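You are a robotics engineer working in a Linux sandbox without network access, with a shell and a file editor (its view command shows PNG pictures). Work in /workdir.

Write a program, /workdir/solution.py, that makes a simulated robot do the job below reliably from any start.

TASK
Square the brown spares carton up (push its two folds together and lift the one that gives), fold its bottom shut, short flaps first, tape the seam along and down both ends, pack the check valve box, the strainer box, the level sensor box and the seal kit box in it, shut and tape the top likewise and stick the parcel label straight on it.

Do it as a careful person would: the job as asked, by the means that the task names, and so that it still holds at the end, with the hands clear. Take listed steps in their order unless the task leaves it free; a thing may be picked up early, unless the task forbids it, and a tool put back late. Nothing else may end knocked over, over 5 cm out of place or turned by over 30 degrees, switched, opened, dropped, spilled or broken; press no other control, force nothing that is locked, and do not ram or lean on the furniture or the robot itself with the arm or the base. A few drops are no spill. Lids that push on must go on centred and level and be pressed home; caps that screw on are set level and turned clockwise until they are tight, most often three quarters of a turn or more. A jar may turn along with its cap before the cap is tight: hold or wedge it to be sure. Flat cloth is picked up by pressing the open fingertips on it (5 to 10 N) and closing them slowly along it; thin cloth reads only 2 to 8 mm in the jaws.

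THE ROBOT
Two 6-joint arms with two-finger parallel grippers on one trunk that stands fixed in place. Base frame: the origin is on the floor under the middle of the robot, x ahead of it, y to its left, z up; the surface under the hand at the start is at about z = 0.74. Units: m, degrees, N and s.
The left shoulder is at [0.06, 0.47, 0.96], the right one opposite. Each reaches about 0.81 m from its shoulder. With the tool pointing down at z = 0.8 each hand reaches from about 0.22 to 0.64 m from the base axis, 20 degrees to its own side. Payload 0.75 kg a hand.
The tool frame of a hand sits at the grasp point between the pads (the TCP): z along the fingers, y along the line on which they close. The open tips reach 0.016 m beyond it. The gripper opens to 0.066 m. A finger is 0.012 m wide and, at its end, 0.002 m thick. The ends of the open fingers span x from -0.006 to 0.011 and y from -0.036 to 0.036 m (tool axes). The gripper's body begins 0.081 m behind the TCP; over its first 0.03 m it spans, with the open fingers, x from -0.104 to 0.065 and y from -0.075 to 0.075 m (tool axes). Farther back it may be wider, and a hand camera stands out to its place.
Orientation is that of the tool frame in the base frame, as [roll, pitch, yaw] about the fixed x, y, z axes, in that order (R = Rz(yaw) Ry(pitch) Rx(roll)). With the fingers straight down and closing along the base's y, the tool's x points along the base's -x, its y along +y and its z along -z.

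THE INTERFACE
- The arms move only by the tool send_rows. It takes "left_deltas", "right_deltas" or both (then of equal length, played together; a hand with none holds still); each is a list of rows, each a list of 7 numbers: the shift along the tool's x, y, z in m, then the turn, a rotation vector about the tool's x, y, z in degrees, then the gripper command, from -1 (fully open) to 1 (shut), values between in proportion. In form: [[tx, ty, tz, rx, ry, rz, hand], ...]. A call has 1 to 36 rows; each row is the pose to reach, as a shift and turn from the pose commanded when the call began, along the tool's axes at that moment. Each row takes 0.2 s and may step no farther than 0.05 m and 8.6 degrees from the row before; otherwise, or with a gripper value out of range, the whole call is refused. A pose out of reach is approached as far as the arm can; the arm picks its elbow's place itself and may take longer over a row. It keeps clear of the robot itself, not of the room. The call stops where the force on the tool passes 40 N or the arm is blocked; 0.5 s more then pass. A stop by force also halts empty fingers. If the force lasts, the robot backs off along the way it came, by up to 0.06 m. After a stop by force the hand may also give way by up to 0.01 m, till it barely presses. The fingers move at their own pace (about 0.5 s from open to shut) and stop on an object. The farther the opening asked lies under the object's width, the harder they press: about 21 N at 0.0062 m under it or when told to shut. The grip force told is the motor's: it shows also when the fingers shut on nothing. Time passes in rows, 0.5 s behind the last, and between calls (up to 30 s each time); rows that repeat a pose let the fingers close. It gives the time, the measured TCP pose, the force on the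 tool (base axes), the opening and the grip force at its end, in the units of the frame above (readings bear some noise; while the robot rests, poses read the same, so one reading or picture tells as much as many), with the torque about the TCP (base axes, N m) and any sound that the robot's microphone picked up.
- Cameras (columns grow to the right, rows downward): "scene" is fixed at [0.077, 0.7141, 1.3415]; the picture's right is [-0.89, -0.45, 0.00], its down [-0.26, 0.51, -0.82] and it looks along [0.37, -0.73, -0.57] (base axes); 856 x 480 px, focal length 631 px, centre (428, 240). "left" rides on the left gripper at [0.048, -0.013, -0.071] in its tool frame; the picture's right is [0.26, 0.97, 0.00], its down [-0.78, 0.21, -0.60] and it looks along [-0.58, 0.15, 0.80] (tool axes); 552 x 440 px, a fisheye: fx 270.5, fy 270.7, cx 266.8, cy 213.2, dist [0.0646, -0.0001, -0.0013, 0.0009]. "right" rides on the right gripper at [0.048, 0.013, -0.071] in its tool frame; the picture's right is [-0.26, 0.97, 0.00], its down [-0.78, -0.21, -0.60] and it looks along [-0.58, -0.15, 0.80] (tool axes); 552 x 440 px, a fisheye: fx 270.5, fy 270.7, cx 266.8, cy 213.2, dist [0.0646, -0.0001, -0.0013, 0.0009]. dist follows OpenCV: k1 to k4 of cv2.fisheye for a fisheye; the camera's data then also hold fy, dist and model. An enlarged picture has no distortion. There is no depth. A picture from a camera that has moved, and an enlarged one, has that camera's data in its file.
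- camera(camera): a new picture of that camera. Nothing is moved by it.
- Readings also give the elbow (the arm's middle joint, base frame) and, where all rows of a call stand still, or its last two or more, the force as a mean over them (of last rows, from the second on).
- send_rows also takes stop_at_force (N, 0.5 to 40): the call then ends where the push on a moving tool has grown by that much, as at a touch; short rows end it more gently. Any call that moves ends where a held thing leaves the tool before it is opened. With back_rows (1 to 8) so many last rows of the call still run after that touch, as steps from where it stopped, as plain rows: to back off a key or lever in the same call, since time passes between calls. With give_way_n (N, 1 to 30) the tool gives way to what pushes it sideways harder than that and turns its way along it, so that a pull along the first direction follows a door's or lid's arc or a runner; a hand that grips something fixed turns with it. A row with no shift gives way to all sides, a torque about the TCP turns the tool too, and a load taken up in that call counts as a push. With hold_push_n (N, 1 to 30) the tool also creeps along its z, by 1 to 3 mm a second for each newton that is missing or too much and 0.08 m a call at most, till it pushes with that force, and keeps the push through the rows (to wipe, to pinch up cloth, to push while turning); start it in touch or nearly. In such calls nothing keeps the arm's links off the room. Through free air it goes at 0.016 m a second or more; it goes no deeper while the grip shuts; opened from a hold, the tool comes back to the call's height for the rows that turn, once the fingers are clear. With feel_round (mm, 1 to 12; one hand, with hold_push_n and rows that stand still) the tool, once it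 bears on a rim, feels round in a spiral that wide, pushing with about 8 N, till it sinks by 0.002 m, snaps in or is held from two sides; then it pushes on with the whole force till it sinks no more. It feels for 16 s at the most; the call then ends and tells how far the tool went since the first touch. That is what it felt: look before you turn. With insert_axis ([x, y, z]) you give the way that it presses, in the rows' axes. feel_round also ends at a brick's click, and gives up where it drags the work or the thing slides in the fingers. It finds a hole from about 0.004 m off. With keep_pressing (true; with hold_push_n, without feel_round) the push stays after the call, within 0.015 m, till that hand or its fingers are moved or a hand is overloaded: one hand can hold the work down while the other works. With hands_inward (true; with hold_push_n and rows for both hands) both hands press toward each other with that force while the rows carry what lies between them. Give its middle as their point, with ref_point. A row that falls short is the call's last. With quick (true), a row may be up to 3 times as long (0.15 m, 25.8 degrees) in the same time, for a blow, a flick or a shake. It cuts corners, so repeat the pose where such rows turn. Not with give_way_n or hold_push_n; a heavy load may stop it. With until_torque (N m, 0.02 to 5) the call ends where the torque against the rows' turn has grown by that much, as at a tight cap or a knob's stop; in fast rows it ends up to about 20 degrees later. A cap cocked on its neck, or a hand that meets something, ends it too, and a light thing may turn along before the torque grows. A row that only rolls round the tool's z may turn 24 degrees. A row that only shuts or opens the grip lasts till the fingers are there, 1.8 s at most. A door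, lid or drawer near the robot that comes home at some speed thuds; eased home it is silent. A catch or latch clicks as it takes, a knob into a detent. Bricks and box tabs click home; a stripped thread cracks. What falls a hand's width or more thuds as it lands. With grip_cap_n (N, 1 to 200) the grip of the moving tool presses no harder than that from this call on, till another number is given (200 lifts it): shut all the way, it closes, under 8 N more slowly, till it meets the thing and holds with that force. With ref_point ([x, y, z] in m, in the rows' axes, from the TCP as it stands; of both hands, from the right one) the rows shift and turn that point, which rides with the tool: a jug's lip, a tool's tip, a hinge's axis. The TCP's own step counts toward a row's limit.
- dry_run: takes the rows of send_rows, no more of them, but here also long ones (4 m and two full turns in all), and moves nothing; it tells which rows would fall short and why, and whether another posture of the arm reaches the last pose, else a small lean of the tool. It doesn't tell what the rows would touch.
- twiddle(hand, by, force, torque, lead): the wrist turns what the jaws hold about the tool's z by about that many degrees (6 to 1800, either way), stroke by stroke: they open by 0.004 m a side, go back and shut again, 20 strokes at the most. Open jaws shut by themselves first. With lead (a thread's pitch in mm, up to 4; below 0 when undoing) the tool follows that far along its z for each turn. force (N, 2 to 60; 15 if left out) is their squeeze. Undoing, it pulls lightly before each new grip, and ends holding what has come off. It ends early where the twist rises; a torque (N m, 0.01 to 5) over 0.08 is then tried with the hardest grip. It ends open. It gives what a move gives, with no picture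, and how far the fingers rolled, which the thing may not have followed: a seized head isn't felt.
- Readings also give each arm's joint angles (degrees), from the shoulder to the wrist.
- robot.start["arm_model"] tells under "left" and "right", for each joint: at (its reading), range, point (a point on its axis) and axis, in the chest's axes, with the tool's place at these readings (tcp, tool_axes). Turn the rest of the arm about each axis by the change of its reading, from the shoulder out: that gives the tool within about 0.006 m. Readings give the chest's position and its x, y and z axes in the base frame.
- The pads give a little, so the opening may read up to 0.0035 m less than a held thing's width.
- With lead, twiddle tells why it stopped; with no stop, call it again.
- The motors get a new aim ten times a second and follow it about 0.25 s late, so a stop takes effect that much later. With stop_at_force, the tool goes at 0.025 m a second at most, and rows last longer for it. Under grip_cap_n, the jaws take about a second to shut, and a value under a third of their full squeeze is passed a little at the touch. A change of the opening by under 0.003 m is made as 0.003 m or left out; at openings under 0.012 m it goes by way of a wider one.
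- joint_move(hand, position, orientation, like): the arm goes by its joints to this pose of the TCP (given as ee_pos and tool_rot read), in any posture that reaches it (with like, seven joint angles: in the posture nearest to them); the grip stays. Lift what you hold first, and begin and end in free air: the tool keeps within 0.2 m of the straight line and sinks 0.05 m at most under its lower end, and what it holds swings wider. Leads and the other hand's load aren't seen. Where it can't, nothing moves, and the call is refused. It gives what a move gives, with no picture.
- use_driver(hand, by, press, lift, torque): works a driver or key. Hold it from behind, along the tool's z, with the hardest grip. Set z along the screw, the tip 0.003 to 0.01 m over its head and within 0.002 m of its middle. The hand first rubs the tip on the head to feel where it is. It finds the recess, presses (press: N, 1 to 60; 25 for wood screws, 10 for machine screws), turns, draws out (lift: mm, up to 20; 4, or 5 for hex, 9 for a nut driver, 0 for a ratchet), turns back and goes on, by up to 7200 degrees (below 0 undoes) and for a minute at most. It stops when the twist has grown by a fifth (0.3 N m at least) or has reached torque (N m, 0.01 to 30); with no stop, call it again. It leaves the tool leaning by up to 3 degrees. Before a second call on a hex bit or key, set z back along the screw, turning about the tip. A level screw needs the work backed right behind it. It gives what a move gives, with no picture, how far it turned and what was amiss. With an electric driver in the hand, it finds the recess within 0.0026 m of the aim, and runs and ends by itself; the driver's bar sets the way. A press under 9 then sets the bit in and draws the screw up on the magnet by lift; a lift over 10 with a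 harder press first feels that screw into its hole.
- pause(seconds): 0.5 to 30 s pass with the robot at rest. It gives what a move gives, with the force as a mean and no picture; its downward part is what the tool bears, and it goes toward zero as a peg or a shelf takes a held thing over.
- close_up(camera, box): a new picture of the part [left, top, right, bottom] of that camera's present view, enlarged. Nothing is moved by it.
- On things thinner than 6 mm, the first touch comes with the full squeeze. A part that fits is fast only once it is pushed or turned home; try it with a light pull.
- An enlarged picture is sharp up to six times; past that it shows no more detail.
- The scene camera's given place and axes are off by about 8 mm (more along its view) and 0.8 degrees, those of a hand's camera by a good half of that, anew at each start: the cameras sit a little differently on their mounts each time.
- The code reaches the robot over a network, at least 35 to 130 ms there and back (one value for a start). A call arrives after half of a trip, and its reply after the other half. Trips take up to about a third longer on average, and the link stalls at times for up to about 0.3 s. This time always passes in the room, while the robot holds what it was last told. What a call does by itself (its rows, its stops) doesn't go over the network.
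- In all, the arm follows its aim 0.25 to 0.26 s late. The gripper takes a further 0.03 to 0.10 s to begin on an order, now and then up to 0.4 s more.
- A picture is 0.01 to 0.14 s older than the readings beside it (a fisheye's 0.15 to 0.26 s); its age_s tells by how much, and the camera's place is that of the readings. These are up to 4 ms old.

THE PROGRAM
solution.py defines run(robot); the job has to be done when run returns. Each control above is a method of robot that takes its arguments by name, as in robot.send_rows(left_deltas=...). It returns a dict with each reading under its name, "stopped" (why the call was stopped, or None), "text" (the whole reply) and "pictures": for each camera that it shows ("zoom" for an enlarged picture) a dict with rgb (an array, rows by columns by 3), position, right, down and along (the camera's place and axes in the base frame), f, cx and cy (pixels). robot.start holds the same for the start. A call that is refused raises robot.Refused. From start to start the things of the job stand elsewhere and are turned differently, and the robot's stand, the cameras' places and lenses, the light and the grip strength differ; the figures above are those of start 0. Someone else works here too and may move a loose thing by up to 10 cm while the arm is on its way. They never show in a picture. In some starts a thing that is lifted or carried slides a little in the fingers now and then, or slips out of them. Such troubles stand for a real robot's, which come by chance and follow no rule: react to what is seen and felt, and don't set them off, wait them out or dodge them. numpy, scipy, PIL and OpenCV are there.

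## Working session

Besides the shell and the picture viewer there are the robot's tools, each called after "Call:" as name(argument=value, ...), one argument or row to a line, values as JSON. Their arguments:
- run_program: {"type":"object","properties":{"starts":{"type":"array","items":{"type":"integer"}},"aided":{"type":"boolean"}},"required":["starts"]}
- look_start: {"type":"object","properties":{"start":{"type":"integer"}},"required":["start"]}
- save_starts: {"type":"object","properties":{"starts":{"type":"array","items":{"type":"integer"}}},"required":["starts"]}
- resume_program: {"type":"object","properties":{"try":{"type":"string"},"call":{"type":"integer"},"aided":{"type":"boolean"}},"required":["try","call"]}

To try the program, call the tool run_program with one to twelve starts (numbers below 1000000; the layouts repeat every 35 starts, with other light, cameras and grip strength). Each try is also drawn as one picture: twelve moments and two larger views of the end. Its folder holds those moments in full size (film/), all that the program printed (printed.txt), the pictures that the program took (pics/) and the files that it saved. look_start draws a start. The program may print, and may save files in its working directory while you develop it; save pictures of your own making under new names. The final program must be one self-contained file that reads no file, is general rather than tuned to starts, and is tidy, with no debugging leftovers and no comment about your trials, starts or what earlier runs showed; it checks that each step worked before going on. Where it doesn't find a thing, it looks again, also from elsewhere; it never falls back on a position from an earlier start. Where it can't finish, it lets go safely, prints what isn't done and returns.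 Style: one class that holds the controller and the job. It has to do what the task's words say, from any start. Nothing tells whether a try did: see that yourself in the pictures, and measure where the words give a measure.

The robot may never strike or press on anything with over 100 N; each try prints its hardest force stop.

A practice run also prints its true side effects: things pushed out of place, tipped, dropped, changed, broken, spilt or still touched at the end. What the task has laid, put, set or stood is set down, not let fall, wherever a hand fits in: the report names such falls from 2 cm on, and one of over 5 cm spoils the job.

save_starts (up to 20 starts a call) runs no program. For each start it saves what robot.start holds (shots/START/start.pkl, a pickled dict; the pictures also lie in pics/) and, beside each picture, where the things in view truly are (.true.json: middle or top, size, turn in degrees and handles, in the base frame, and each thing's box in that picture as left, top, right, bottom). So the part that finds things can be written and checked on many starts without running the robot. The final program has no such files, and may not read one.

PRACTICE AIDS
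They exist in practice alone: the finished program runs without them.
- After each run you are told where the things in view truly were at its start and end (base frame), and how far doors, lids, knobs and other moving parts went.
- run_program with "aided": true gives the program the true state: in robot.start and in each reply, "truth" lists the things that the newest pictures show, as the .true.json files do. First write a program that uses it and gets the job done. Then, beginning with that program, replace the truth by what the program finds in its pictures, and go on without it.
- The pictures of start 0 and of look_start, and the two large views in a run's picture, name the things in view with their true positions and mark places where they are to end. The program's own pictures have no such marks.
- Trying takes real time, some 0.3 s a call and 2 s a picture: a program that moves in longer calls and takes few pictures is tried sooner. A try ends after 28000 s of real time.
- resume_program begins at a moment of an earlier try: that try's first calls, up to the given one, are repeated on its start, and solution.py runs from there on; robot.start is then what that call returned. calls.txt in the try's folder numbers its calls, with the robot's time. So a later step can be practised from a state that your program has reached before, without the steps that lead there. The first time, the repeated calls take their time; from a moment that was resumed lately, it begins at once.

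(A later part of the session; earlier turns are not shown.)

View /workdir/runs/071_start158/film.png

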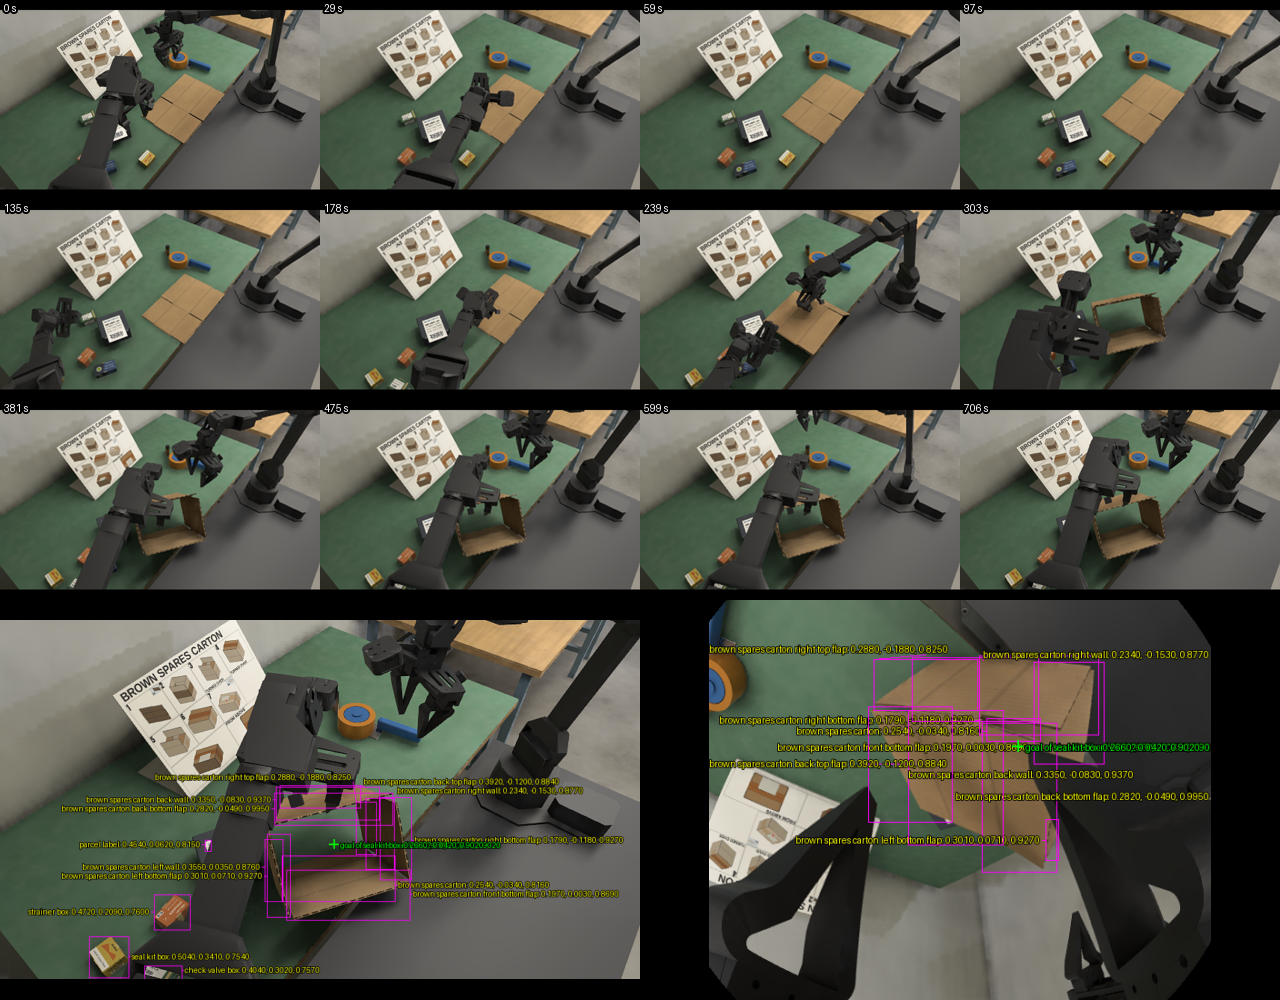

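```bash
cd /workdir; cat src/50_carton.py
```

```text
    # ---- squaring and turning the carton

    def slide_flat(self):
        """Slides the flat carton to its place under two fingertips, or under one where the left hand cannot help."""
        goal, spots = self.flat_place, {"left": 0.085, "right": -0.17}

        def finger(hand, z, share=0.0, tilt=30, swing=0):
            axes = leaning(tilt, OWN_END[hand] + SIDE[hand] * swing)
            return blend(self.carton, goal, share) @ tool_at((spots[hand], 0.03 * (len(spots) - 1), z), axes, (0, 0, TIP))

        sliding = [(0.009, share) for share in np.linspace(0, 1, 5)]
        stations = [(0.1,), *sliding, (0.07, 1)]
        styles = [{"tilt": tilt, "swing": swing} for tilt in (25, 40, 52) for swing in (0, 35, -30)]
        ways = [[finger("left", *station, **style) @ roll for station in stations] for style in styles for roll in ROLLS]
        if self.easiest("left", ways, gap=0)[0] > 6 and np.linalg.norm((self.carton - goal)[:2, 3]) > 0.04:
            spots, middle = {"right": -0.075}, (-0.075, 0, 0)
            goal = shifted(self.carton, carry(goal, middle) - carry(self.carton, middle))
        finger = self.line_up("carton", finger, stations, dict.fromkeys(spots, 0), styles)
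        self.both(finger, [(0.025,)], spots)
        self.settle(*spots)
        self.both(finger, sliding[:1], spots, step=0.003, pushes=dict.fromkeys(spots, -UP * 4))
        self.both(finger, sliding[1:], spots, step=0.007, twist=2)
        self.both(finger, [(0.02, 1), (0.07, 1)], spots, step=0.01, pushes=dict.fromkeys(spots, np.zeros(3)))
        self.note("carton", goal)

    def square_up(self):
        """Pushes the folds together, lifts the right one and bends the tube past square so that it stays open."""
        table = dict.fromkeys(SIDE, 0.0)

        def left(x, z):
            return self.carton @ chisel("left", x, table["left"] + z)

        def arc(angle, reach, tilt=41, rise=0.0):
            x, z = -LONG / 2 - reach * cos(angle), 0.0035 + reach * sin(angle)
            return self.carton @ chisel("right", x, table["right"] + z + rise, tilt)

        def over(angles):
            return [self.carton @ heel(angle, table["right"]) for angle in angles]

        def tips():
            return [carry(inv(self.carton) @ self.where(hand), CHISEL[hand]) for hand in SIDE]

        def span():
            return np.linalg.norm(np.subtract(*tips()))

        def approach():
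            self.approach("left", [left(0.135, 0.12), left(0.107, 0), left(0.27, 0.15)], gap=0)
            self.approach("right", [arc(first, 0.175, rise=0.11), *(arc(angle, WIDE) for angle in np.linspace(first, 90, 4)),
                                    *over((90, 132))], gap=JAW)

        first = 2 if self.is_flat() else min(90, self.forms["carton"][1] - 4)
        self.close_in("carton", SIDE, approach)
        if first < 10 and apart(self.carton, self.flat_place) > 0.05:
            raise Trouble("the carton is not where there is room to square it")
        self.glide(left(0.13, 0.02), arc(first, 0.172, rise=0.012))
        self.settle(*SIDE)
        if first < 10:
            self.glide(left(0.13, -0.004), arc(0, 0.172, rise=-0.0075), step=0.003, rest=2, pushes=dict.fromkeys(SIDE, -UP * 2))
            table = {hand: tip[2] for hand, tip in zip(SIDE, tips())}
            self.glide(left(0.13, 0.02), arc(first, 0.172, rise=0.012), step=0.006, pushes=dict.fromkeys(SIDE, np.zeros(3)))
            self.settle(*(hand for hand in SIDE if self.adrift[hand]))
        wanted = rise = (0, 0.002, -0.0015, 0.001, 0.003)[self.tries % 5]
        for _ in range(3):
            self.glide(left(0.122, 0.001), arc(first, 0.164, rise=rise), step=0.005, pushes={"left": -UP})
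            self.glide(left(0.106, 0.001), arc(first, 0.14, rise=rise), step=0.004)
            miss = carry(inv(self.carton) @ arc(first, 0.147, rise=wanted), CHISEL["right"])[2] - tips()[1][2]
            if abs(miss) < 0.001 or first > 10:
                break
            rise += 0.8 * miss
        shut = span()
        self.glide(right=[arc(angle, 0.135 + angle / 6000, rise=rise) for angle in np.arange(first, max(first, 34) + 1, 2)])
        if first < 10 and span() > shut - 0.009:
            self.glide(right=[arc(20, 0.148), arc(first, 0.148), arc(first, 0.17)], step=0.006)
            raise Trouble("the carton's folds did not give")
        self.glide(right=[arc(angle, 0.143 if angle < 61 else 0.146) for angle in np.linspace(max(first, 36), 90, 14)])
        self.glide(right=arc(90, 0.147, 5))
        self.glide(right=over([90]), step=0.003, twist=2)
        self.expect_carton(self.carton, lying("bottom"), [lying("bottom", 55), lying("bottom", 25), (flat_shape,)])
        self.glide(left=[left(0.135, 0.004), left(0.16, 0.1), left(0.27, 0.15)], step=0.015, pushes={"left": np.zeros(3)})
        bend = [tool for angle, tool in zip(range(92, 141, 4), over(range(92, 141, 4)))
                if angle < 133 or stretch("right", tool) < 0.585]
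        self.glide(right=bend, step=0.01, rest=2)
        self.call("pause", seconds=8)
        self.glide(right=bend[::-1] + over([90]), step=0.01)
        self.back_off("right", UP * 0.045)

    def check_hold(self):
        if np.linalg.norm(np.subtract(*(carry(self.where(hand), (0, 0, TIP)) for hand in SIDE))) < LONG - 0.012:
            raise Trouble("the carton slipped from between the hands")

    def lay_down(self):
        """Squeezes the end walls between both hands, and rolls the carton till its open end faces the robot."""
        self.flaps("bottom")
        goal, (across, height) = self.bench @ pose((0, -0.035, 0)), AXLE
        level, lift = WIDE / 2 + across + 0.002, np.hypot(height, WIDE / 2 + across) + 0.02

        def tip(hand, out, z, share=0.0, toward=0):
            axis = blend(self.carton @ pose((0, across, 0)), goal, share)
            return shifted(axis, UP * z) @ spindle(hand, out, 90 * share, toward)

        def squeeze(frame, force):
            return {hand: -SIDE[hand] * force * frame[:3, 0] for hand in SIDE}

        held = END - 0.002
        turning = [(held, lift, share) for share in np.linspace(0, 1, 7)]
        stations = [(0.15, height + 0.03), (0.14, height), *turning, (held, level, 1), (0.15, level, 1)]
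        tip = self.line_up("carton", tip, stations, {"left": 0, "right": JAW}, [{"toward": way} for way in (0, -20, 20)])
        self.mishaps["carton"] = [lying("top")]
        self.both(tip, stations[1:2])
        self.settle(*SIDE)
        self.both(tip, [(END + 0.004, height)], step=0.005)
        self.both(tip, [(held, height)], step=0.001, pushes=squeeze(self.carton, 6))
        self.both(tip, turning[:1], step=0.008)
        self.check_hold()
        self.both(tip, turning[1:], step=0.01, twist=5, pushes=squeeze(goal, 6))
        self.check_hold()
        self.both(tip, [(held, level, 1)], step=0.008)
        self.both(tip, [(END + 0.004, level, 1)], step=0.001, pushes=squeeze(goal, 0))
        self.expect_carton(goal, lying("top"), [self.forms["carton"]])
        self.both(tip, stations[-1:], step=0.008)

    def stand_up(self, side):
        """Pinches the upper flap of the lying carton, swings that end up and sets the carton down on the bench.

        The lower corners swing toward the robot, so the carton is kept far enough from its plate.
        """
        if self.forms["carton"][0] is not tube_shape:
            raise Trouble("the carton does not lie on its side")
        if self.tries > 1:
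            with suppress(Trouble):
                self.fetch_carton()
        far = from_left(self.carton) > 0.66
        along, out, first = 0.06 if far else 0.025, HALF_TUBE - 0.018, 25

        def pinch(hand, roll=first, rise=None, back=0.0, tilt=35):
            _, shear, foot = self.forms["carton"]
            start = self.carton @ pose((along - WIDE * cos(shear), out, 0))
            share, height = 0, WIDE * sin(shear) + 0.016
            if rise is not None:
                share, height = min(roll / 90, 1) ** 1.5, (foot + out) * sin(roll) + WIDE * abs(cos(roll)) + rise
            spot = blend(start, self.bench @ pose((along, -WIDE / 2, 0)), share)
            spot[0, 3] = max(spot[0, 3], (0.23 + 0.13 * sin(roll)) * (rise is not None))
            return spot @ tool_at(UP * height, rx(roll - 90) @ leaning(tilt, 0, "over"), (0, 0, back))

        swing = [(roll, 0.03) for roll in np.linspace(first, 90, 8)]
        stations = [(first, None, 0.09), (), *swing, (90, 0), (90, 0, 0.08)]
        pinch = self.line_up("carton", pinch, stations, {"left": JAW}, [{"tilt": tilt + 8 * far} for tilt in (35, 42, 25)])
        self.glide(left=pinch("left", first, None, 0.045))
        self.settle("left")
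        self.glide(left=pinch("left"), step=0.008)
        self.jaws(left=0)
        self.mishaps["carton"] = [standing(side)]
        self.glide(left=[pinch("left", *station) for station in swing], step=0.01, twist=4)
        self.glide(left=pinch("left", 90, 0.003), step=0.004, rest=2)
        self.jaws(left=0.03)
        away = pinch("left", 90, 0, 0.08)
        self.expect_carton(self.bench, standing(side), [self.forms["carton"]])
        self.glide(left=away, step=0.012)

    def fetch_carton(self):
        """Drags the carton back to its place by a flap, if it has strayed."""
        goal = self.bench if self.side_up() else self.flat_place

        def pinch(hand, back, way=0.0, flap=1, tilt=30):
            if self.side_up():
                _, shut, _, *angles = self.forms["carton"]
                edge = pose((0, flap * 0.073, shut - 0.0025), rx(flap * angles[flap < 0])) @ pose(UP * (FLAP - 0.018))
            else:
                shear = self.forms["carton"][1]
                edge = pose((-WIDE * cos(shear), HALF_TUBE - 0.018, WIDE * sin(shear) + 0.016), rx(-65))
            grip = tool_at((SIDE[hand] * 0.03, 0, 0), leaning(tilt, OWN_END[hand], "over"), (0, 0, back))
            return blend(self.carton, goal, way) @ edge @ grip

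        for _ in range(3):
            flaps = [s for s, angle in zip((1, -1), self.forms["carton"][3:] or [0]) if angle < 30]
            if not flaps or apart(self.carton, goal) < (0.03 if self.tries else 0.06):
                return
            hand = min(SIDE, key=lambda hand: np.linalg.norm(self.carton[:3, 3] - SHOULDER[hand]))
            moving = [(0, way) for way in np.linspace(0, 1, 5)]
            styles = [{"flap": flap, "tilt": tilt} for tilt in (30, 45, 10) for flap in flaps]
            grip = self.line_up("carton", pinch, [(0.08,), *moving, (0.07, 1)], {hand: JAW}, styles)
            self.both(grip, [(0.04,)], [hand])
            self.settle(hand)
            self.both(grip, [(0,)], [hand], step=0.008)
            self.jaws(**{hand: 0})
            self.both(grip, moving, [hand], step=0.008, twist=2.5)
            self.settle(hand, within=0.003)
            self.jaws(**{hand: 0.04})
            self.both(grip, [(0.07, 1)], [hand], step=0.012)
            self.note("carton", goal)
            self.inspect("carton", *SIDE)

    # ---- flaps

    def splay_long_flaps(self):
        """Bends both long top flaps outward, to make room for a hand."""
        self.fetch_carton()
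        hinge = SHUT["top"] - 0.0025

        def finger(hand, angle, off=0.004, out=0.056):
            s = SIDE[hand]
            place = (0, s * (0.073 + out * sin(angle) - off * cos(angle)), hinge + out * cos(angle) + off * sin(angle))
            return self.carton @ tool_at(place, leaning(36, OWN_END[hand], "under"), (0, 0, TIP))

        bend = [(angle,) for angle in range(0, 76, 5)]
        finger = self.line_up("carton", finger, [(0, 0.02, 0.13), *bend[::3]], dict.fromkeys(SIDE, 0))
        self.both(finger, [(0, 0.02)], step=0.012)
        self.settle(*SIDE)
        self.both(finger, bend[:4], step=0.005, pushes=dict.fromkeys(SIDE, -UP * 3))
        self.both(finger, bend[4:], step=0.008)
        self.call("pause", seconds=10)
        self.both(finger, [*bend[:3:-2], (15, 0.015, 0.07), (5, 0.02, 0.13)], pushes=dict.fromkeys(SIDE, np.zeros(3)))
        self.expect_carton(self.carton, standing("top", -42, -42), [standing("top", *pair) for pair in ((-10, -55), (-55, -10))])

    def fold_short_flaps(self, side):
        """Bends both short flaps far in, so that they stay about level when let go."""
        self.fetch_carton()
        hinge = SHUT[side] - 0.006

        def straddle(hand, angle, off=0.002):
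            axes = leaning(np.interp(angle, (0, 60, 100, 150), (50, 45, 33, 20)), OWN_END[hand])
            out = np.interp(angle, (20, 60), (0.06, 0.045))
            x, z = LONG / 2 - out * sin(angle) + off * cos(angle), hinge + out * cos(angle) + off * sin(angle)
            return self.carton @ tool_at((SIDE[hand] * x, 0, z), axes, (0, 0.034 * np.sign(axes[2, 1]), TIP))

        bend = [(angle,) for angle in range(2, 147, 4)]
        straddle = self.line_up("carton", straddle, [(0, 0.05), *bend[::4]], dict.fromkeys(SIDE, JAW))
        self.both(straddle, [(0, 0.015)])
        self.settle(*SIDE)
        self.both(straddle, bend[:18])
        self.both(straddle, bend[18:], pushes={hand: -2 * UP + 1.5 * s * self.carton[:3, 0] for hand, s in SIDE.items()})
        self.settle(*SIDE)
        self.call("pause", seconds=28)
        self.trim = {hand: np.zeros(6) for hand in SIDE}
        self.both(straddle, [*bend[:12:-3], (40, 0.035)], pushes=dict.fromkeys(SIDE, np.zeros(3)))
        form = self.forms["carton"]
        self.expect_carton(self.carton, (*form[:5], 86), [(*form[:5], 45), form])

    def fold_long_flaps(self, side, goal):
        """Pinches and folds both long flaps, takes the carton to the goal and leaves the left hand holding them down."""
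        self.fetch_carton()
        shut, last = SHUT[side], 71

        def pinch(hand, share, back=0.0, way=0.0, rise=0.0, tilt=60):
            first = self.forms["carton"][3 + (hand == "right")]
            first += np.clip(-33 - first, 0, 13) * (hand == "left")
            return blend(self.carton, goal, way) @ flap_grip(hand, shut + rise, first + (last - first) * share, back, tilt)

        def gives(stations):
            with suppress(Trouble):
                self.both(pinch, stations, twist=5)
                return self.lag(*SIDE) < 0.02

        folding = [(share, 0, 0, -0.002) for share in np.linspace(0, 1, 16)]
        moving = [(1, 0, way, 0) for way in np.linspace(0, 1, 5)]
        styles = [{"tilt": tilt} for tilt in (60, 68, 52, 76, 44)]
        pinch = self.line_up("carton", pinch, [(0, 0.08), *folding[::3], *moving], {"left": JAW, "right": 0.05}, styles)
        self.settle(*SIDE)
        self.both(pinch, [(0,)], step=0.01)
        self.settle(*SIDE)
        self.jaws(0, 0)
        self.mishaps["carton"] = [standing(side, *pair, 85) for pair in ((-5, -5), (30, 30), (35, 5), (5, 35))]
        for stations in (folding[:7], folding[7:10], folding[10:12], folding[12:]):
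            if not gives(stations):
                slack = np.interp(-5, (np.mean(self.forms["carton"][3:5]), last), (0, 1))
                gives([(share,) for share in np.linspace(max(stations[0][0], slack), slack, 6)])
                self.jaws(0.04, 0.04)
                self.both(pinch, [(slack, 0.08)], step=0.012)
                self.note("carton", self.carton, self.mishaps["carton"][0])
                raise Trouble("the long flaps jam")
        self.both(pinch, moving, step=0.008, twist=3)
        self.settle(*SIDE, within=0.003)
        self.note("carton", goal)
        self.blocks["carton"] = [block(goal, (-END, -0.08, 0), (END, 0.08, shut + 0.055))]
        self.mishaps["carton"] = [standing(side, 50, 50, 88)]
        self.call("pause", seconds=10)
        eased = np.interp(41, (self.forms["carton"][3], last), (0, 1))
        with suppress(Trouble):
            self.glide(left=[pinch("left", share, 0, 1) for share in np.linspace(0.97, eased, 6)], twist=5)
        self.jaws(left=0.025)
        self.glide(left=pinch("left", eased, 0.06, 1), step=0.015)
        self.straddle_seam(side)
        self.jaws(right=0.012)
        self.glide(right=[pinch("right", 0.95, 0.05, 1), pinch("right", 0.95, 0.09, 1, 0.04)], step=0.012)
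        self.press_seam(side)

    def clamp(self, side, y, z):
        return self.carton @ tool_at((0.07, y, SHUT[side] + z), leaning(45, 0, "under"), (0.006, 0, TIP))

    def straddle_seam(self, side):
        """Sets one fingertip of the left hand on each long flap."""
        clamp = partial(self.clamp, side)
        self.approach("left", [clamp(0.012, 0.085), clamp(0, 0)], gap=JAW)
        self.glide(left=clamp(0.012, 0.055))
        self.settle("left")
        self.glide(left=[clamp(0.012, 0.038), clamp(0.005, 0.027), clamp(0, 0.017)], step=0.006, rest=2,
                   gaps={"left": [JAW, JAW, 0.055]}, pushes={"left": -UP * 6})

    def press_seam(self, side):
        self.glide(left=self.clamp(side, 0, 0), step=0.004, rest=2, gaps={"left": [0.055, 0.046]}, pushes={"left": -UP * 17})
        self.expect_carton(self.carton, standing(side, 90, 90, 90), [standing(side, 50, 50, 88)])
```

```bash
cd /workdir; grep -n "^==" runs/071_start158/log.txt | head; awk '/^== stand/{f=1} f' runs/071_start158/log.txt | head -90 | cut -c1-230; cat src/45_plan.py; ls runs/071_start158/film runs/071_start158/pics | head -80 | tr '\n' ' '
```

```text
9:== survey tries 1 call 44 t 96 wall 150
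24:== square tries 1 call 112 t 252 wall 297
88:== failed tries 6 call 394 t 705 wall 919
    # ---- where to work

    def clearance(self, frame, points, names):
        return distances([one for name in names for one in self.blocks[name]], carry(frame, points)).min()

    def inside(self, points):
        """How far points are from the table's edges."""
        return -distances([self.tabletop], points).max()

    def plan_places(self):
        """Chooses where the carton is squared, where it is folded and packed, and where it is taped."""
        fixed, start = ("label", "leaflet", "gun"), self.carton
        edge = 0.4 - self.inside(vec(0.4, -0.2, TABLE)[None])
        sheet, upright = outline(-0.26, 0.11, 0.125, 0.01), outline(-0.115, 0.115, 0.09)
        squaring = np.vstack([
            sweep("left", [chisel("left", x, z) for x, z in ((0.11, 0), (0.135, 0), (0.16, 0.1), (0.27, 0.15))]),
            sweep("right", [chisel("right", x, 0) for x in (-0.25, -0.28)]),
            *(outline(0, 0.11 + 1.1 * z, 0.125, z) for z in (0.03, 0.055, 0.08))])
        turning = np.vstack([sweep(hand, [pose((0, -0.035, 0.1)) @ spindle(hand, out, 90) for out in (END, 0.15)])
                             for hand in SIDE])
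        at_first = min(0.012, self.clearance(start, sheet, fixed))

        def lack(have, need, scale=0.01):
            return (max(0, need - have) / scale) ** 2

        def flat_cost(frame):
            cost = lack(self.clearance(frame, sheet, fixed), 0.02) + lack(self.clearance(frame, squaring, fixed), 0.02)
            cost += lack(0.61, from_left(frame, (0.11, 0, 0))) + lack(0.57, stretch("right", frame @ heel(135)))
            cost += lack(carry(frame, [(0.11, 0.048, 0), (-0.26, 0.048, 0)])[:, 0].min(), edge + 0.03)
            cost += lack(self.clearance(blend(start, frame, 0.5), sheet, fixed), at_first, 0.005)
            return cost + (np.linalg.norm(frame[:2, 3] - (0.38, -0.1)) / 0.1) ** 2 + ((yaw_of(frame) - 92) / 15) ** 2

        def bench_cost(frame):
            cost = lack(self.clearance(frame, upright, fixed), 0.02) + lack(self.clearance(frame, turning, fixed), 0.02)
            cost += lack(0.605, from_left(frame)) + lack(frame[0, 3], edge + 0.07)
            cost += lack(0.565, stretch("right", frame @ flap_grip("right", SHUT["top"], -42, 0.08, 70)))
            return cost + (np.linalg.norm(frame[:2, 3] - (0.37, -0.06)) / 0.1) ** 2 + ((yaw_of(frame) - 100) / 10) ** 2

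        places = [on_table(x, y, yaw) for x in np.arange(0.3, 0.47, 0.015) for y in np.arange(-0.2, 0.04, 0.015)
                  for yaw in (78, 86, 93, 100, 107)]
        self.flat_place, self.bench = min(places, key=flat_cost), min(places, key=bench_cost)
        if flat_cost(start) < flat_cost(self.flat_place) + 0.5:
            self.flat_place = start
        out = np.clip(edge + 0.11, 0.385, 0.41)
        self.tape_places = {"bottom": on_table(out, -0.205, 126), "top": on_table(out, -0.22, 130)}

    def work_area(self):
        """What has to be free of boxes for the carton and the hands."""
        areas = [(blend(self.carton, self.flat_place, share), (-0.26, -0.13), (0.13, 0.13)) for share in (0.3, 0.6)]
        areas += [(self.flat_place, (-0.26, -0.13), (0.18, 0.13)), (self.flat_place, (0, -0.05), (0.27, 0.05)),
                  (self.bench, (-0.13, -0.125), (0.15, 0.125)), (self.bench, (0, -0.05), (0.24, 0.05)),
                  (self.tape_places["bottom"], (-0.15, -0.11), (0.15, 0.1))]
        return [block(frame, (*low, -1), (*high, 1)) for frame, low, high in areas]

    def free_spot(self, name):
        """A place for a box that is off the work area, clear of other things and easy to reach."""
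        size = self.size(name)
        others = self.obstacles((name, "table", "stand"))
        area, ring = self.work_area(), outline(-size[0] / 2, size[0] / 2, size[1] / 2)
        fingers = outline(-0.02, 0.02, size[1] / 2 + 0.02)

        def cost(frame):
            points = carry(frame, ring)
            margins = (distances(area, points).min() - 0.01, distances(others, points).min() - 0.03,
                       distances(others, carry(frame, fingers)).min() - 0.025,
                       self.inside(points) - 0.03)
            return (np.minimum(margins, 0) ** 2).sum() / 0.01 ** 2 + ((from_left(frame) - 0.46) / 0.1) ** 2

        spots = [on_table(x, y, heading(SHOULDER["left"][:2] - (x, y)) + 25)
                 for x in np.arange(0.26, 0.63, 0.02) for y in np.arange(0.06, 0.6, 0.02)]
        return min(spots, key=cost)

runs/071_start158/film: 00_0s.png 01_29s.png 02_59s.png 03_97s.png 04_135s.png 05_178s.png 06_239s.png 07_303s.png 08_381s.png 09_475s.png 10_599s.png 11_706s.png  runs/071_start158/pics: 000_left.json 000_left.png 000_right.json 000_right.png 000_scene.json 000_scene.png 003_left.json 003_left.png 005_left.json 005_left.png 009_right.json 009_right.png 012_right.json 012_right.png 016_left.json 016_left.png 018_left.json 018_left.png 022_left.json 022_left.png 028_left.json 028_left.png 031_left.json 031_left.png 034_left.json 034_left.png 041_right.json 041_right.png 044_right.json 044_right.png 047_right.json 047_right.png 049_right.json 049_right.png 052_right.json 052_right.png 054_right.json 054_right.png 059_left.json 059_left.png 061_left.json 061_left.png 075_left.json 075_left.png 082_left.json 082_left.png 085_left.json 085_left.png 088_left.json 088_left.png 102_left.json 102_left.png 103_right.json 103_right.png 112_left.json 112_left.png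 113_right.json 113_right.png 135_left.json 135_left.png 138_right.json 138_right.png 141_left.json 141_left.png 143_left.json 
```

```bash
cd /workdir; cat src/20_motion.py
```

```text
# ---------------------------------------- the hands' poses at the carton

CHISEL = {"left": (0, 0, TIP), "right": (0, -JAW / 2, TIP)}


def chisel(hand, x, z, tilt=41):
    """A fingertip at a fold of the lying carton: the left jaws are shut, of the open right ones the lower is used."""
    return tool_at((x, 0, z), leaning(tilt, OWN_END[hand]) @ rz(OWN_END[hand]), CHISEL[hand])


def heel(angle, rise=0.0):
    """The other finger of the right hand alone on top of the lying tube, whose end walls stand at an angle."""
    place = (JAW - LONG / 2 - WIDE * cos(angle), 0, WIDE * sin(angle) - 0.007 + rise)
    return tool_at(place, chisel("right", 0, 0, -12)[:3, :3], (0, JAW / 2, TIP))


def spindle(hand, out, angle=0.0, toward=0):
    """Fingertips on an end wall, for a roll about x: the shut left ones are a pivot, the open right ones turn."""
    axes = leaning(55, toward) if hand == "left" else rx(angle) @ leaning(90, 180, "under")
    return tool_at((SIDE[hand] * out, 0, 0), axes, (0, 0, TIP))


def flap_grip(hand, shut, angle, back=0.0, tilt=60):
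    """The jaws astride the end of a long flap that is folded in by an angle: the near flap for the left hand.

    Where that flap is bent outward the left arm has little room, so it stands back over the flap's edge.
    """
    s = SIDE[hand]
    flap, over = pose((0, s * 0.073, shut - 0.0025), rx(s * angle)), 0.7 * back * (s > 0 and angle < -15)
    return flap @ tool_at((s * 0.096, 0, 0.048 + over), leaning(tilt, OWN_END[hand], "over"), (0, 0, back - over))


def descent(grip):
    """The way of a hand down to a grip, from where its camera sees the thing."""
    return [grip @ pose((0, 0, -0.09)), shifted(grip, UP * 0.06), grip]


def sweep(hand, tools):
    """Points of the hand in all of these poses, with the left jaws shut and the right ones open."""
    return np.vstack([carry(tool, hand_points(JAW * (hand == "right"))) for tool in tools])


# --------------------------------------------------------------- the robot

class CartonPacker:
    """The controller of both arms, and the job."""

    def __init__(self, robot):
        self.robot = robot
        self.reading = robot.start
        self.heard = []
        self.errors = {hand: ERRORS.copy() for hand in SIDE}
        self.mount = {hand: inv(self.read_pose(hand)) @ camera_pose(robot.start["pictures"][hand]) for hand in SIDE}
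        self.table_tint = {}
        self.load = {hand: None for hand in SIDE}
        self.cargo = {hand: np.zeros((0, 3)) for hand in SIDE}
        self.gap = {hand: JAW for hand in SIDE}
        self.push = {hand: np.zeros(3) for hand in SIDE}
        self.tip = {hand: np.zeros(3) for hand in SIDE}
        self.command = {hand: self.read_pose(hand) for hand in SIDE}
        self.goal = {hand: self.joints(hand) for hand in SIDE}
        self.drag = {hand: np.zeros(6) for hand in SIDE}
        self.trim = {hand: np.zeros(6) for hand in SIDE}
        self.adrift = {hand: True for hand in SIDE}
        self.blocks = {"table": [block(pose(), (0, -2, 0), (2, 2, TABLE))],
                       "stand": [block(pose(), (-1, -0.7, 0), (0.18, 0.7, PLATE))]}
        self.gun_home = self.gun_spot = None
        self.things, self.forms = {}, {name: model[:1] for name, model in MODELS.items()}
        self.mishaps = {name: [] for name in MODELS}
        self.holding, self.held = dict.fromkeys(SIDE), dict.fromkeys(SIDE)
        self.tries = 0

    # ---- readings

    def call(self, name, **arguments):
        reply = getattr(self.robot, name)(**arguments)
        self.reading = {**self.reading, **reply}
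        self.heard += str(reply.get("heard", "")).replace(",", " ").split()
        return reply

    def read_pose(self, hand):
        axes = Rotation.from_euler("xyz", self.reading[hand + "_tool_rot"], degrees=True)
        return pose(self.reading[hand + "_ee_pos"], axes.as_matrix())

    def read_joints(self, hand):
        return np.delete(np.array(self.reading[hand + "_joint angles"], float), 2)

    def joint_error(self, hand, q):
        return self.errors[hand][:6] + self.errors[hand][6:12] * weight_torques(hand, q, self.load[hand])

    def joints(self, hand):
        """The true joint angles, as far as the calibration knows them."""
        q = self.read_joints(hand)
        return q + self.joint_error(hand, q)

    def where(self, hand):
        return forward(hand, self.joints(hand))

    def aimed(self, hand):
        return forward(hand, self.goal[hand])

    def opening(self, hand):
        return self.reading[hand + "_opening"]

    def lag(self, *hands):
        """How far the tools are held back from their aims, at most."""
        return max(np.linalg.norm((self.where(hand) - self.aimed(hand))[:3, 3]) for hand in hands)

    def hold(self, hand, name, held, points):
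        """Notes what a hand holds: held is the tool's pose in the thing's frame, and points are its outline."""
        self.holding[hand], self.held[hand], self.cargo[hand] = name, held, carry(inv(held), points)
        self.blocks.pop(name, None)

    def unload(self, hand):
        self.holding[hand], self.load[hand], self.tip[hand], self.cargo[hand] = None, None, np.zeros(3), np.zeros((0, 3))

    # ---- motion

    def command_for(self, hand, q, drag, push=(0, 0, 0)):
        """The pose to ask for, so that the joints come to rest at q despite sag, friction and a push."""
        torques = weight_torques(hand, q, self.load[hand])
        sag = vec(0, 0.21, 0.08, 0.6, 0.25, 0) * torques
        friction = vec(0.13, 0.5 + 0.06 * torques[1], 0.25, 0.1, 0.15, 0.15)
        asked = q - self.joint_error(hand, q) - sag + friction * drag + self.trim[hand]
        asked += GIVE * push_torques(hand, q, push, self.tip[hand])
        asked[2] = max(asked[2], 19)
        return forward(hand, asked)

    def anchor(self, hand, q):
        """Goes to nearby joint angles by the joints, in free air. This makes the commanded pose known again."""
        self.trim[hand], self.drag[hand] = np.zeros(6), np.zeros(6)
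        target = self.command_for(hand, q, 0)
        angles = Rotation.from_matrix(target[:3, :3]).as_euler("xyz", degrees=True)
        try:
            reply = self.call("joint_move", hand=hand, position=target[:3, 3].tolist(), orientation=angles.tolist(),
                              like=np.insert(q, 2, 0).tolist())
        except self.robot.Refused:
            return
        self.command[hand], self.goal[hand], self.adrift[hand] = target, q, bool(reply["stopped"])

    def follow(self, paths, gaps=None, pushes=None, rest=0):
        """Plays joint paths of one or both arms together.

        gaps are the jaws' openings: one value, or a list spread over the path.
        pushes are forces to exert; they build up along the path and then stay.
        """
        moving = max(len(path) for path in paths.values())
        steps = [{} for _ in range(moving + rest)]
        for hand, path in paths.items():
            q, drag = self.goal[hand], self.drag[hand]
            gap = np.atleast_1d((gaps or {}).get(hand, self.gap[hand]))
            push = np.asarray((pushes or {}).get(hand, self.push[hand]), float)
            for i, step in enumerate(steps):
                goal, share = path[min(i, len(path) - 1)], min((i + 1) / moving, 1)
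                drag = np.clip(drag + (goal - q) / 0.4, -1, 1)
                force = self.push[hand] + (push - self.push[hand]) * share
                step[hand] = (self.command_for(hand, goal, drag, force), goal, drag, force,
                              np.interp(share, np.linspace(0, 1, len(gap)), gap))
                q = goal
        stops = 0
        while steps:
            steps = self.bridged(steps)
            stopped = self.send(steps[:36])
            if not stopped:
                steps = steps[36:]
                continue
            stops += 1
            for hand in SIDE.keys() - paths:
                if self.push[hand].any():
                    self.follow({hand: [self.goal[hand]]})
            if stops > 1 or "force" not in stopped and "reach" not in stopped:
                raise Trouble(stopped)
            misses = [sum(np.abs(step[hand][1] - self.goal[hand]).sum() for hand in step) for step in steps[:36]]
            steps = steps[int(np.argmin(misses)) + 2 * ("reach" in stopped):]
            steps[:6] = self.bridged(steps[:6], 0.004, 1.5) if steps else []

    def bridged(self, steps, shift=0.045, twist=8.2):
        """The steps, with more of them wherever one would be too long."""
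        hands, out = list(steps[0]), []
        last = {hand: self.command[hand] for hand in hands}
        for step in steps:
            between = spread([[last[hand], step[hand][0]] for hand in hands], shift, twist)
            out += [{hand: (poses[i], *step[hand][1:]) for hand, poses in zip(hands, between)}
                    for i in range(len(between[0]))]
            last = {hand: step[hand][0] for hand in hands}
        return out

    def send(self, steps):
        """Sends one call of rows and tells why it stopped, if it did. A stop resets the commands of both hands."""
        rows = {}
        for hand in steps[0]:
            moves = [(inv(self.command[hand]) @ step[hand][0], 1 - 2 * step[hand][4] / JAW) for step in steps]
            rows[hand + "_deltas"] = [[*map(float, (*move[:3, 3], *turn_of(move), np.clip(grip, -1, 1)))]
                                      for move, grip in moves]
        reply = self.call("send_rows", **rows)
        stopped = reply["stopped"] or next((key for key in reply if "out of reach" in key), None)
        for hand, step in steps[-1].items():
            self.command[hand], self.goal[hand], self.drag[hand], self.push[hand], self.gap[hand] = step
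        for hand in SIDE:
            if stopped and (hand in steps[0] or hand in stopped):
                self.goal[hand], self.adrift[hand], self.push[hand] = self.joints(hand), True, np.zeros(3)
                self.command[hand] = self.command_for(hand, self.goal[hand], self.drag[hand])
            if reply["stopped"]:
                self.command[hand], self.adrift[hand] = self.read_pose(hand), True
        return stopped

    def glide(self, left=None, right=None, step=0.02, twist=6.0, rest=1, **options):
        """Moves the tools along straight lines through the given poses."""
        ways = {hand: way if isinstance(way, list) else [way]
                for hand, way in (("left", left), ("right", right)) if way is not None}
        legs = max(len(way) for way in ways.values())
        ways = {hand: [self.aimed(hand)] + (way + [way[-1]] * legs)[:legs] for hand, way in ways.items()}
        for finer in (1, 4):
            poses = dict(zip(ways, spread(list(ways.values()), step / finer, twist / finer)))
            paths = {hand: trace(hand, self.goal[hand], poses[hand]) for hand in ways}
            if all(paths.values()):
                return self.follow(paths, rest=rest, **options)
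        hand = next(hand for hand in ways if not paths[hand])
        raise Trouble(f"the {hand} hand cannot reach {poses[hand][-1][:3, 3].round(3)}")

    def settle(self, *hands, within=0.002, rounds=3):
        """Trims the command till the tools stand where they are aimed."""
        for _ in range(rounds):
            off = [hand for hand in hands if self.lag(hand) > within]
            if not off:
                break
            for hand in off:
                self.trim[hand] = np.clip(self.trim[hand] + 0.8 * (self.goal[hand] - self.joints(hand)), -1.5, 1.5)
            self.follow({hand: [self.goal[hand]] for hand in off}, rest=1)

    def jaws(self, left=None, right=None):
        gaps = {hand: gap for hand, gap in (("left", left), ("right", right)) if gap is not None}
        self.follow({hand: [self.goal[hand]] for hand in gaps}, gaps, rest=3)

    # ---- free travel

    def obstacles(self, without=()):
        return [one for name, some in self.blocks.items() if name not in without for one in some]

    def body(self, hand, q, gap=JAW):
        """Points of the hand, of what it holds and of the forearm, and the thickness round each."""
        tool, _, places = links(hand, q)
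        points = np.vstack([carry(tool, np.vstack([hand_points(gap), self.cargo[hand]])),
                            np.linspace(places[2], places[3], 7)])
        return points, 0.04 * (np.arange(len(points)) >= len(points) - 7)

    def room(self, hand, q, without=(), gap=JAW):
        """The free space between an arm and each obstacle, the other arm last."""
        points, thick = self.body(hand, q, gap)
        space = (distances(self.obstacles(without), points) - thick).min(1)
        others, thicker = self.body(OTHER[hand], self.goal[OTHER[hand]])
        return np.append(space, (cdist(points, others) - thick[:, None] - thicker).min() - 0.02)

    def route(self, hand, goal):
        """Joint waypoints to the goal that keep clear of all obstacles, and if possible soon leave the near ones."""
        start, lever = self.goal[hand], vec(10, 10, 8, 4, 4, 3) / 1000
        ends, known = [(q, self.room(hand, q) - 0.003) for q in (start, goal)], {}

        def clear(q, gain):
            need = np.min([room + gain * max(0, np.abs(q - end) @ lever - 0.05) for end, room in ends], 0)
            return (self.room(hand, q) >= np.minimum(need, 0.03)).all()

        def free(a, b, gain):
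            key = (*a, *b, gain)
            if key not in known:
                shares = np.linspace(0, 1, 3 + int(np.abs(b - a) @ lever / 0.04))[1:]
                known[key] = all(clear(a + (b - a) * share, gain) for share in shares[np.argsort(np.abs(shares - 0.5))])
            return known[key]

        def exits(q):
            tool = forward(hand, q)
            moves = [UP * 0.06, UP * 0.13, UP * 0.22, -tool[:3, 2] * 0.06, UP * 0.07 - tool[:3, 2] * 0.1]
            found = [inverse(hand, shifted(tool, move), q) for move in moves]
            found += [q - vec(0, more, 0, 0, 0, 0) for more in (15, 30, 50)]
            return [q] + [p for p in found if p is not None and abs(p[3] - q[3]) < 60 and p[1] > -70]

        ways = [[start, a, b, goal] for a in exits(start) for b in exits(goal)]
        ways.sort(key=lambda way: (np.abs(np.diff(way, axis=0)) @ lever).sum())
        chance, options = np.random.default_rng(0), [(way, gain) for gain in (0.2, 0) for way in ways]
        for way in [ways[i] for i in chance.integers(len(ways), size=400)]:
            middle = (way[1] + way[2]) / 2 + chance.normal(size=6) * (20, 15, 20, 15, 25, 15) - (0, 20, 0, 0, 0, 0)
            options.append((way[:2] + [np.clip(middle, LOW + (10, 35, 45, 10, 10, 10), HIGH - 20)] + way[2:], 0))
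        for way, gain in options:
            legs = [(a, b) for a, b in zip(way, way[1:]) if a is not b]
            if all(free(a, b, gain) for a, b in legs):
                return [b for _, b in legs]
        raise Trouble(f"the {hand} arm finds no free way")

    def travel(self, hand, goal, gap=None):
        """Moves an arm through free air to joint angles. Rows cannot lead it past a straight wrist; joint moves do."""
        if self.adrift[hand]:
            self.anchor(hand, self.joints(hand))
        self.trim[hand], path = np.zeros(6), [self.goal[hand]]
        for end in self.route(hand, goal):
            probes = [forward(hand, q) for q in np.linspace(path[-1], end, 13)]
            moves = [inv(a) @ b for a, b in zip(probes, probes[1:])]
            count = 12 * max(max(np.linalg.norm(m[:3, 3]) / 0.035, np.linalg.norm(turn_of(m)) / 7) for m in moves)
            count = int(np.ceil(max(count, np.abs(end - path[-1]).max() / 10, 1)))
            path += list(np.linspace(path[-1], end, count + 1)[1:])
        options = {"gaps": None if gap is None else {hand: gap}, "pushes": {hand: np.zeros(3)}, "rest": 1}
        for straight, steps in groupby(zip(path, path[1:]), lambda step: min(abs(q[4]) for q in step) < 7):
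            part = [q for _, q in steps]
            if straight:
                for q in part[::-4][::-1]:
                    self.anchor(hand, q)
            else:
                self.follow({hand: part}, **options)
        if self.adrift[hand] or self.lag(hand) > 0.02:
            self.anchor(hand, self.joints(hand))
        if straight or (self.goal[hand] != goal).any():
            self.follow({hand: [goal]}, **options)

    def effort(self, hand, path, without, gap=JAW):
        """How awkward a joint path is: near limits, or near things that are not being worked on."""
        blocks, bodies = self.obstacles(without), [self.body(hand, q, gap) for q in path[::-max(3, len(path) // 12)]]
        spaces = np.array([distances(blocks, points) - thick for points, thick in bodies])
        return strain(path) + np.maximum(0.012 - spaces, 0).sum((1, 2)).max() / 0.01 + max(0, -spaces.min()) / 0.001

    def easiest(self, hand, ways, costs=None, without=("carton",), gap=JAW):
        """The cost and number of the easiest way, and the joint angles to begin it with."""
        costs = costs or [0] * len(ways)
        options = [(self.effort(hand, path, without, gap) + np.abs(path[0] - self.goal[hand]).sum() / 400 + costs[i],
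                    i, path[0]) for i, way in enumerate(ways) for path in postures(hand, way)]
        return min(options, key=lambda option: option[0], default=(np.inf, None, None))

    def approach(self, hand, *ways, gap=None, **options):
        """Goes to the start of the easiest way, in a posture that can follow it. Tells which way that is."""
        _, which, first = self.easiest(hand, ways, gap=self.gap[hand] if gap is None else gap, **options)
        if first is None:
            raise Trouble(f"the {hand} hand cannot work at {ways[0][-1][:3, 3].round(3)}")
        self.travel(hand, first, gap)
        return which

    def line_up(self, name, tool, stations, gaps, styles=({},)):
        """Brings hands to the first station of a move on a thing, each in the style and roll that suit it best.

        tool(hand, *station, **style) gives a pose; the result is that function with the choices made.
        """
        options, chosen = [(style, roll) for style in styles for roll in ROLLS], {}

        def approach():
            if len(gaps) == 1:
                self.park(OTHER[next(iter(gaps))])
            for hand, gap in gaps.items():
                ways = [[tool(hand, *station, **style) @ roll for station in stations] for style, roll in options]
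                costs = [styles.index(style) / 6 for style, _ in options]
                chosen[hand] = options[self.approach(hand, *ways, gap=gap, costs=costs, without=(name,))]

        self.close_in(name, gaps, approach)
        return lambda hand, *station: tool(hand, *station, **chosen[hand][0]) @ chosen[hand][1]

    def both(self, tool, stations, hands=SIDE, **options):
        self.glide(**{hand: [tool(hand, *station) for station in stations] for hand in hands}, **options)

    def back_off(self, hand, by):
        self.glide(**{hand: shifted(self.aimed(hand), by)}, step=0.012, pushes={hand: np.zeros(3)})

    def withdraw(self, hand):
        """Takes a hand back along its fingers, and then up till it is clear of everything."""
        self.back_off(hand, UP * 0.015 - self.aimed(hand)[:3, 2] * (0 if self.holding[hand] else 0.04))
        for _ in range(6):
            if self.room(hand, self.goal[hand], ("stand",))[:-1].min() < 0.015:
                self.back_off(hand, UP * 0.035 + unit(SHOULDER[hand] - self.aimed(hand)[:3, 3]) * 0.008)

    def park(self, hand):
        if np.abs(self.goal[hand] - PARKED).max() > 1:
            self.travel(hand, PARKED)
```

```bash
cd /workdir; sed -n 1,50p runs/071_start158/log.txt | cut -c1-250; ./pm 071_start158 3 0.7 135 138 141 143 146 149 2>&1 | tail -2; sed -n 110,140p runs/071_start158/calls.txt | cut -c1-200
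```

```text
 [10] carto sur 69/10/6
 [44] leafl sur 57/58/6
 [44] label sur 74/4/34
 [44] gun sur 69/24/68
 [44] check sur 54/25/23
 [44] strai sur 49/49/18
 [44] level sur 61/15/15
 [44] seal  sur 52/6/6
== survey tries 1 call 44 t 96 wall 150
 places [(0.33, -0.2, 90), (0.3, -0.2, 93), (0.3, -0.06, 100)] edge 0.22
 [46] seal  clo 45 mv 2,-2,-0
 [48] seal  con 31/32/30/32 mv 1,-1,0
 lag take_b 1
 lag releas 7
 [59] check clo 73 mv -1,1,-1
 [65] check ins 73 mv 0,-1,-0
 [67] check clo 75 mv -0,0,-0
 [70] check con 75 mv -0,-0,0
 lag take_b 1
 lag releas 1
 [83] carto clo 86 mv 1,2,0
 [92] carto clo 84 mv 2,-9,-0
 [112] carto ins 86 mv -12,4,-0 form [92] w. B./././. T./././.
== square tries 1 call 112 t 252 wall 297
 [115] carto clo 22/37/32/12/46/48/21/33/26/37/21/11/2/21/48/2 mv -71,-47,-2 form [105] w. B./././. T./././.
 [119] carto ins 85 mv 0,0,0 form [92] w. B./././. T./././.
 [133] carto ins 8/5/7/12/12/30/18/6 NO form [0, 0, 0, 0] w. B./././. T./././.
 [137] carto ins 8/7/12/10/5/13/6/3 NO form [0, 0, 0, 0] w. B./././. T./././.
 [145] carto ins 18/10/3/6/2/19/13/5 mv -6,4,-0 form [1, 0, 3, 2] w. B./././. T./././.
 [149] carto ins 9/9/14/3/12/31/12/12 NO form [1, 0, 3, 2] w. B./././. T./././.
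 TROUBLE 149 the carton is nowhere to be seen ['stands2149', 'inspect1219']
 [155] carto ins 11/8/15/9/5/30/10/13 NO form [1, 0, 3, 2] w. B./././. T./././.
 [159] carto ins 9/8/12/7/4/11/15/8 NO form [1, 0, 3, 2] w. B./././. T./././.
 [167] carto ins 28/9/2/6/1/19/4/3 mv -7,7,-7 form [6, 0, 6, 4] w. B./././. T./././.
 [171] carto ins 8/10/7/2/12/33/12/17 mv 34,15,-39 form [90] w. B./././. T./././.
 [174] carto clo 2/2/1/3/5/2/8/2 NO form [90] w. B./././. T./././.
 [178] carto ins 14/14/25/3/3/7/2/9 NO form [90] w. B./././. T./././.
 [182] carto ins 24/16/17/6/5/17/5/8 NO form [90] w. B./././. T./././.
 [190] carto ins 7/7/20/7/18/20/13/8 mv -39,-41,2 form [93] w. B./././. T./././.
 [194] carto ins 12/13/14/4/18/14/7/11 NO form [93] w. B./././. T./././.
 TROUBLE 194 the carton is nowhere to be seen ['stand_tu2146', 'stand_up1487', 'line_up1029']
 [200] carto ins 12/11/13/6/12/15/6/12 NO form [93] w. B./././. T./././.
 [204] carto ins 12/12/11/9/4/9/7/4 NO form [93] w. B./././. T./././.
 [212] carto ins 19/19/17/11/12/20/13/1 mv 5,-0,-1 form [92] w. B./././. T./././.
 [216] carto ins 13/12/14/7/9/15/6/9 NO form [92] w. B./././. T./././.
 TROUBLE 216 the carton is nowhere to be seen ['stands2149', 'inspect1219']
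 [222] carto ins 7/7/16/7/9/16/7/10 NO form [92] w. B./././. T./././.
 [226] carto ins 19/20/15/7/6/15/5/7 NO form [92] w. B./././. T./././.
 [234] carto ins 17/17/19/15/13/18/15/13 mv 2,-1,-0 form [90] w. B./././. T./././.
 [238] carto ins 7/7/14/22/8/14/21/9 NO form [90] w. B./././. T./././.
110 250.4 s camera
111 252.8 s send_rows
112 252.9 s camera
113 255.4 s send_rows
114 259.4 s send_rows
115 259.5 s camera
116 265.2 s send_rows
117 265.3 s camera
118 267.7 s send_rows
119 267.7 s camera
120 270.2 s send_rows
121 274.3 s send_rows
122 275.6 s send_rows
123 277.6 s send_rows
124 279.4 s send_rows
125 287.1 s send_rows
126 288.1 s send_rows
127 290.4 s send_rows
128 292.2 s send_rows
129 294.4 s send_rows
130 296.7 s send_rows
131 296.8 s camera
132 300.0 s send_rows
133 300.0 s camera
134 303.2 s send_rows
135 303.2 s camera
136 305.0 s send_rows
137 305.1 s camera
138 309.1 s send_rows
139 309.2 s camera
140 311.4 s send_rows
```

View /workdir/tmp/m.png

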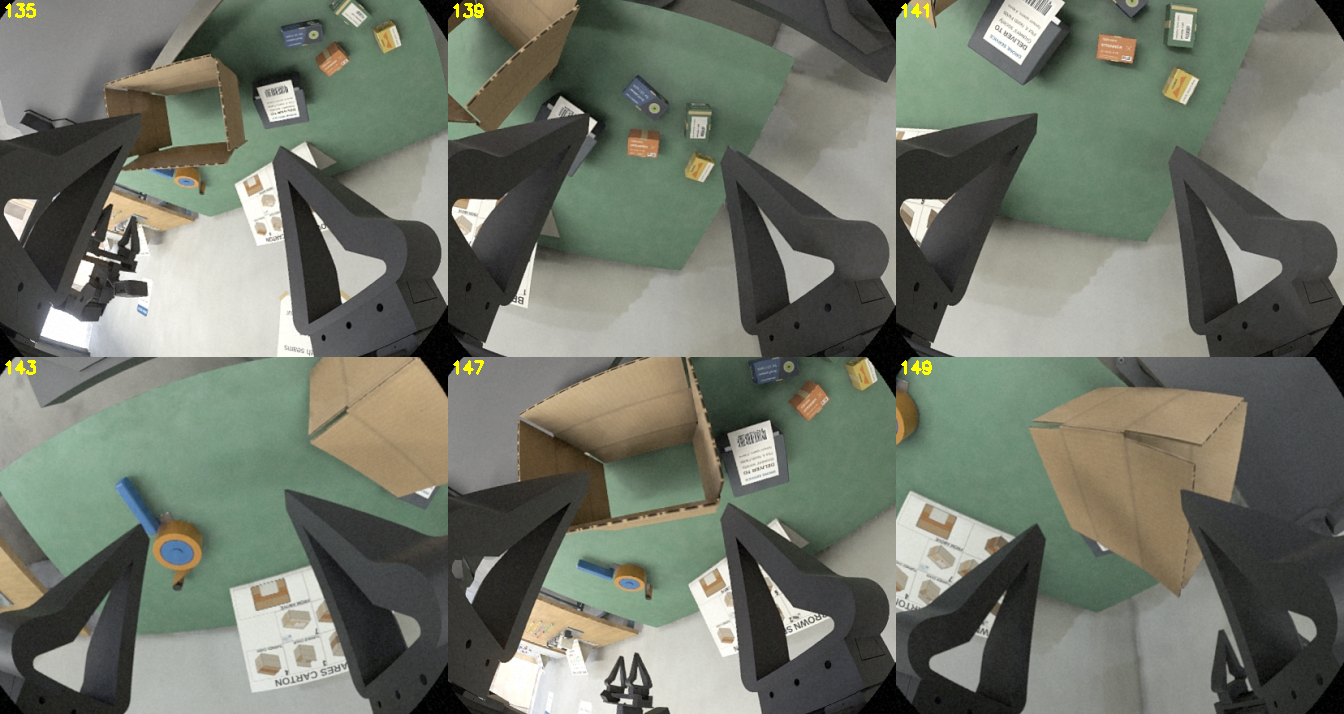

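```bash
cd /workdir; cat > tmp/ends.py <<'E'
import sys,glob,cv2,numpy as np
ims=[]
for r in sys.argv[1:]:
    f=sorted(glob.glob(f"runs/{r}/film/*.png"))[-1]
    im=cv2.imread(f); h,w=im.shape[:2]
    im=cv2.resize(im,(640,int(640*h/w)))
    cv2.putText(im,r,(5,20),0,0.7,(0,255,255),2); ims.append(im[40:300,130:560])
    cv2.putText(ims[-1],r[-3:],(5,20),0,0.7,(0,255,255),2)
while len(ims)%3: ims.append(ims[0]*0)
cv2.imwrite("tmp/m.png",np.vstack([np.hstack(ims[i:i+3]) for i in range(0,len(ims),3)]))
E
python3 tmp/ends.py $(for s in 144 145 146 148 149 150 151 154 156 160 173; do echo 071_start$s; done); grep -n "def label_shape" -A14 src/10_vision.py; grep -n "^PLATE\|^TABLE\|PLATE =\|FEEDER" src/*.py | head; grep -h "All steps\|Not done" runs/071_start*/printed.txt runs/071_start*/log.txt | sort | uniq -c
```

```text
326:def label_shape():
327-    return [part("white", (-57, -38, 0), (57, 38, 0.2))]
328-
329-
330-def feeder_shape():
331-    """In the frame of the label on it."""
332-    return label_shape() + [part("dark", (-84, -59, -75), (22, 59, -2.5))]
333-
334-
335-def leaflet_shape():
336-    """Its lower part, and the bare table round its foot, which tells it from the wall."""
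337-    board = pose(matrix=ry(-63))
338-    return [part("white", (0, -210, -1), (90, 210, 0), board), part("table", (-50, -260, -1), (0, 260, 0)),
339-            part("table", (0, 210, -1), (90, 260, 0), board), part("table", (0, -260, -1), (90, -210, 0), board)]
340-
src/00_geom.py:12:TABLE = 0.74
src/00_geom.py:13:PLATE = 0.84
```

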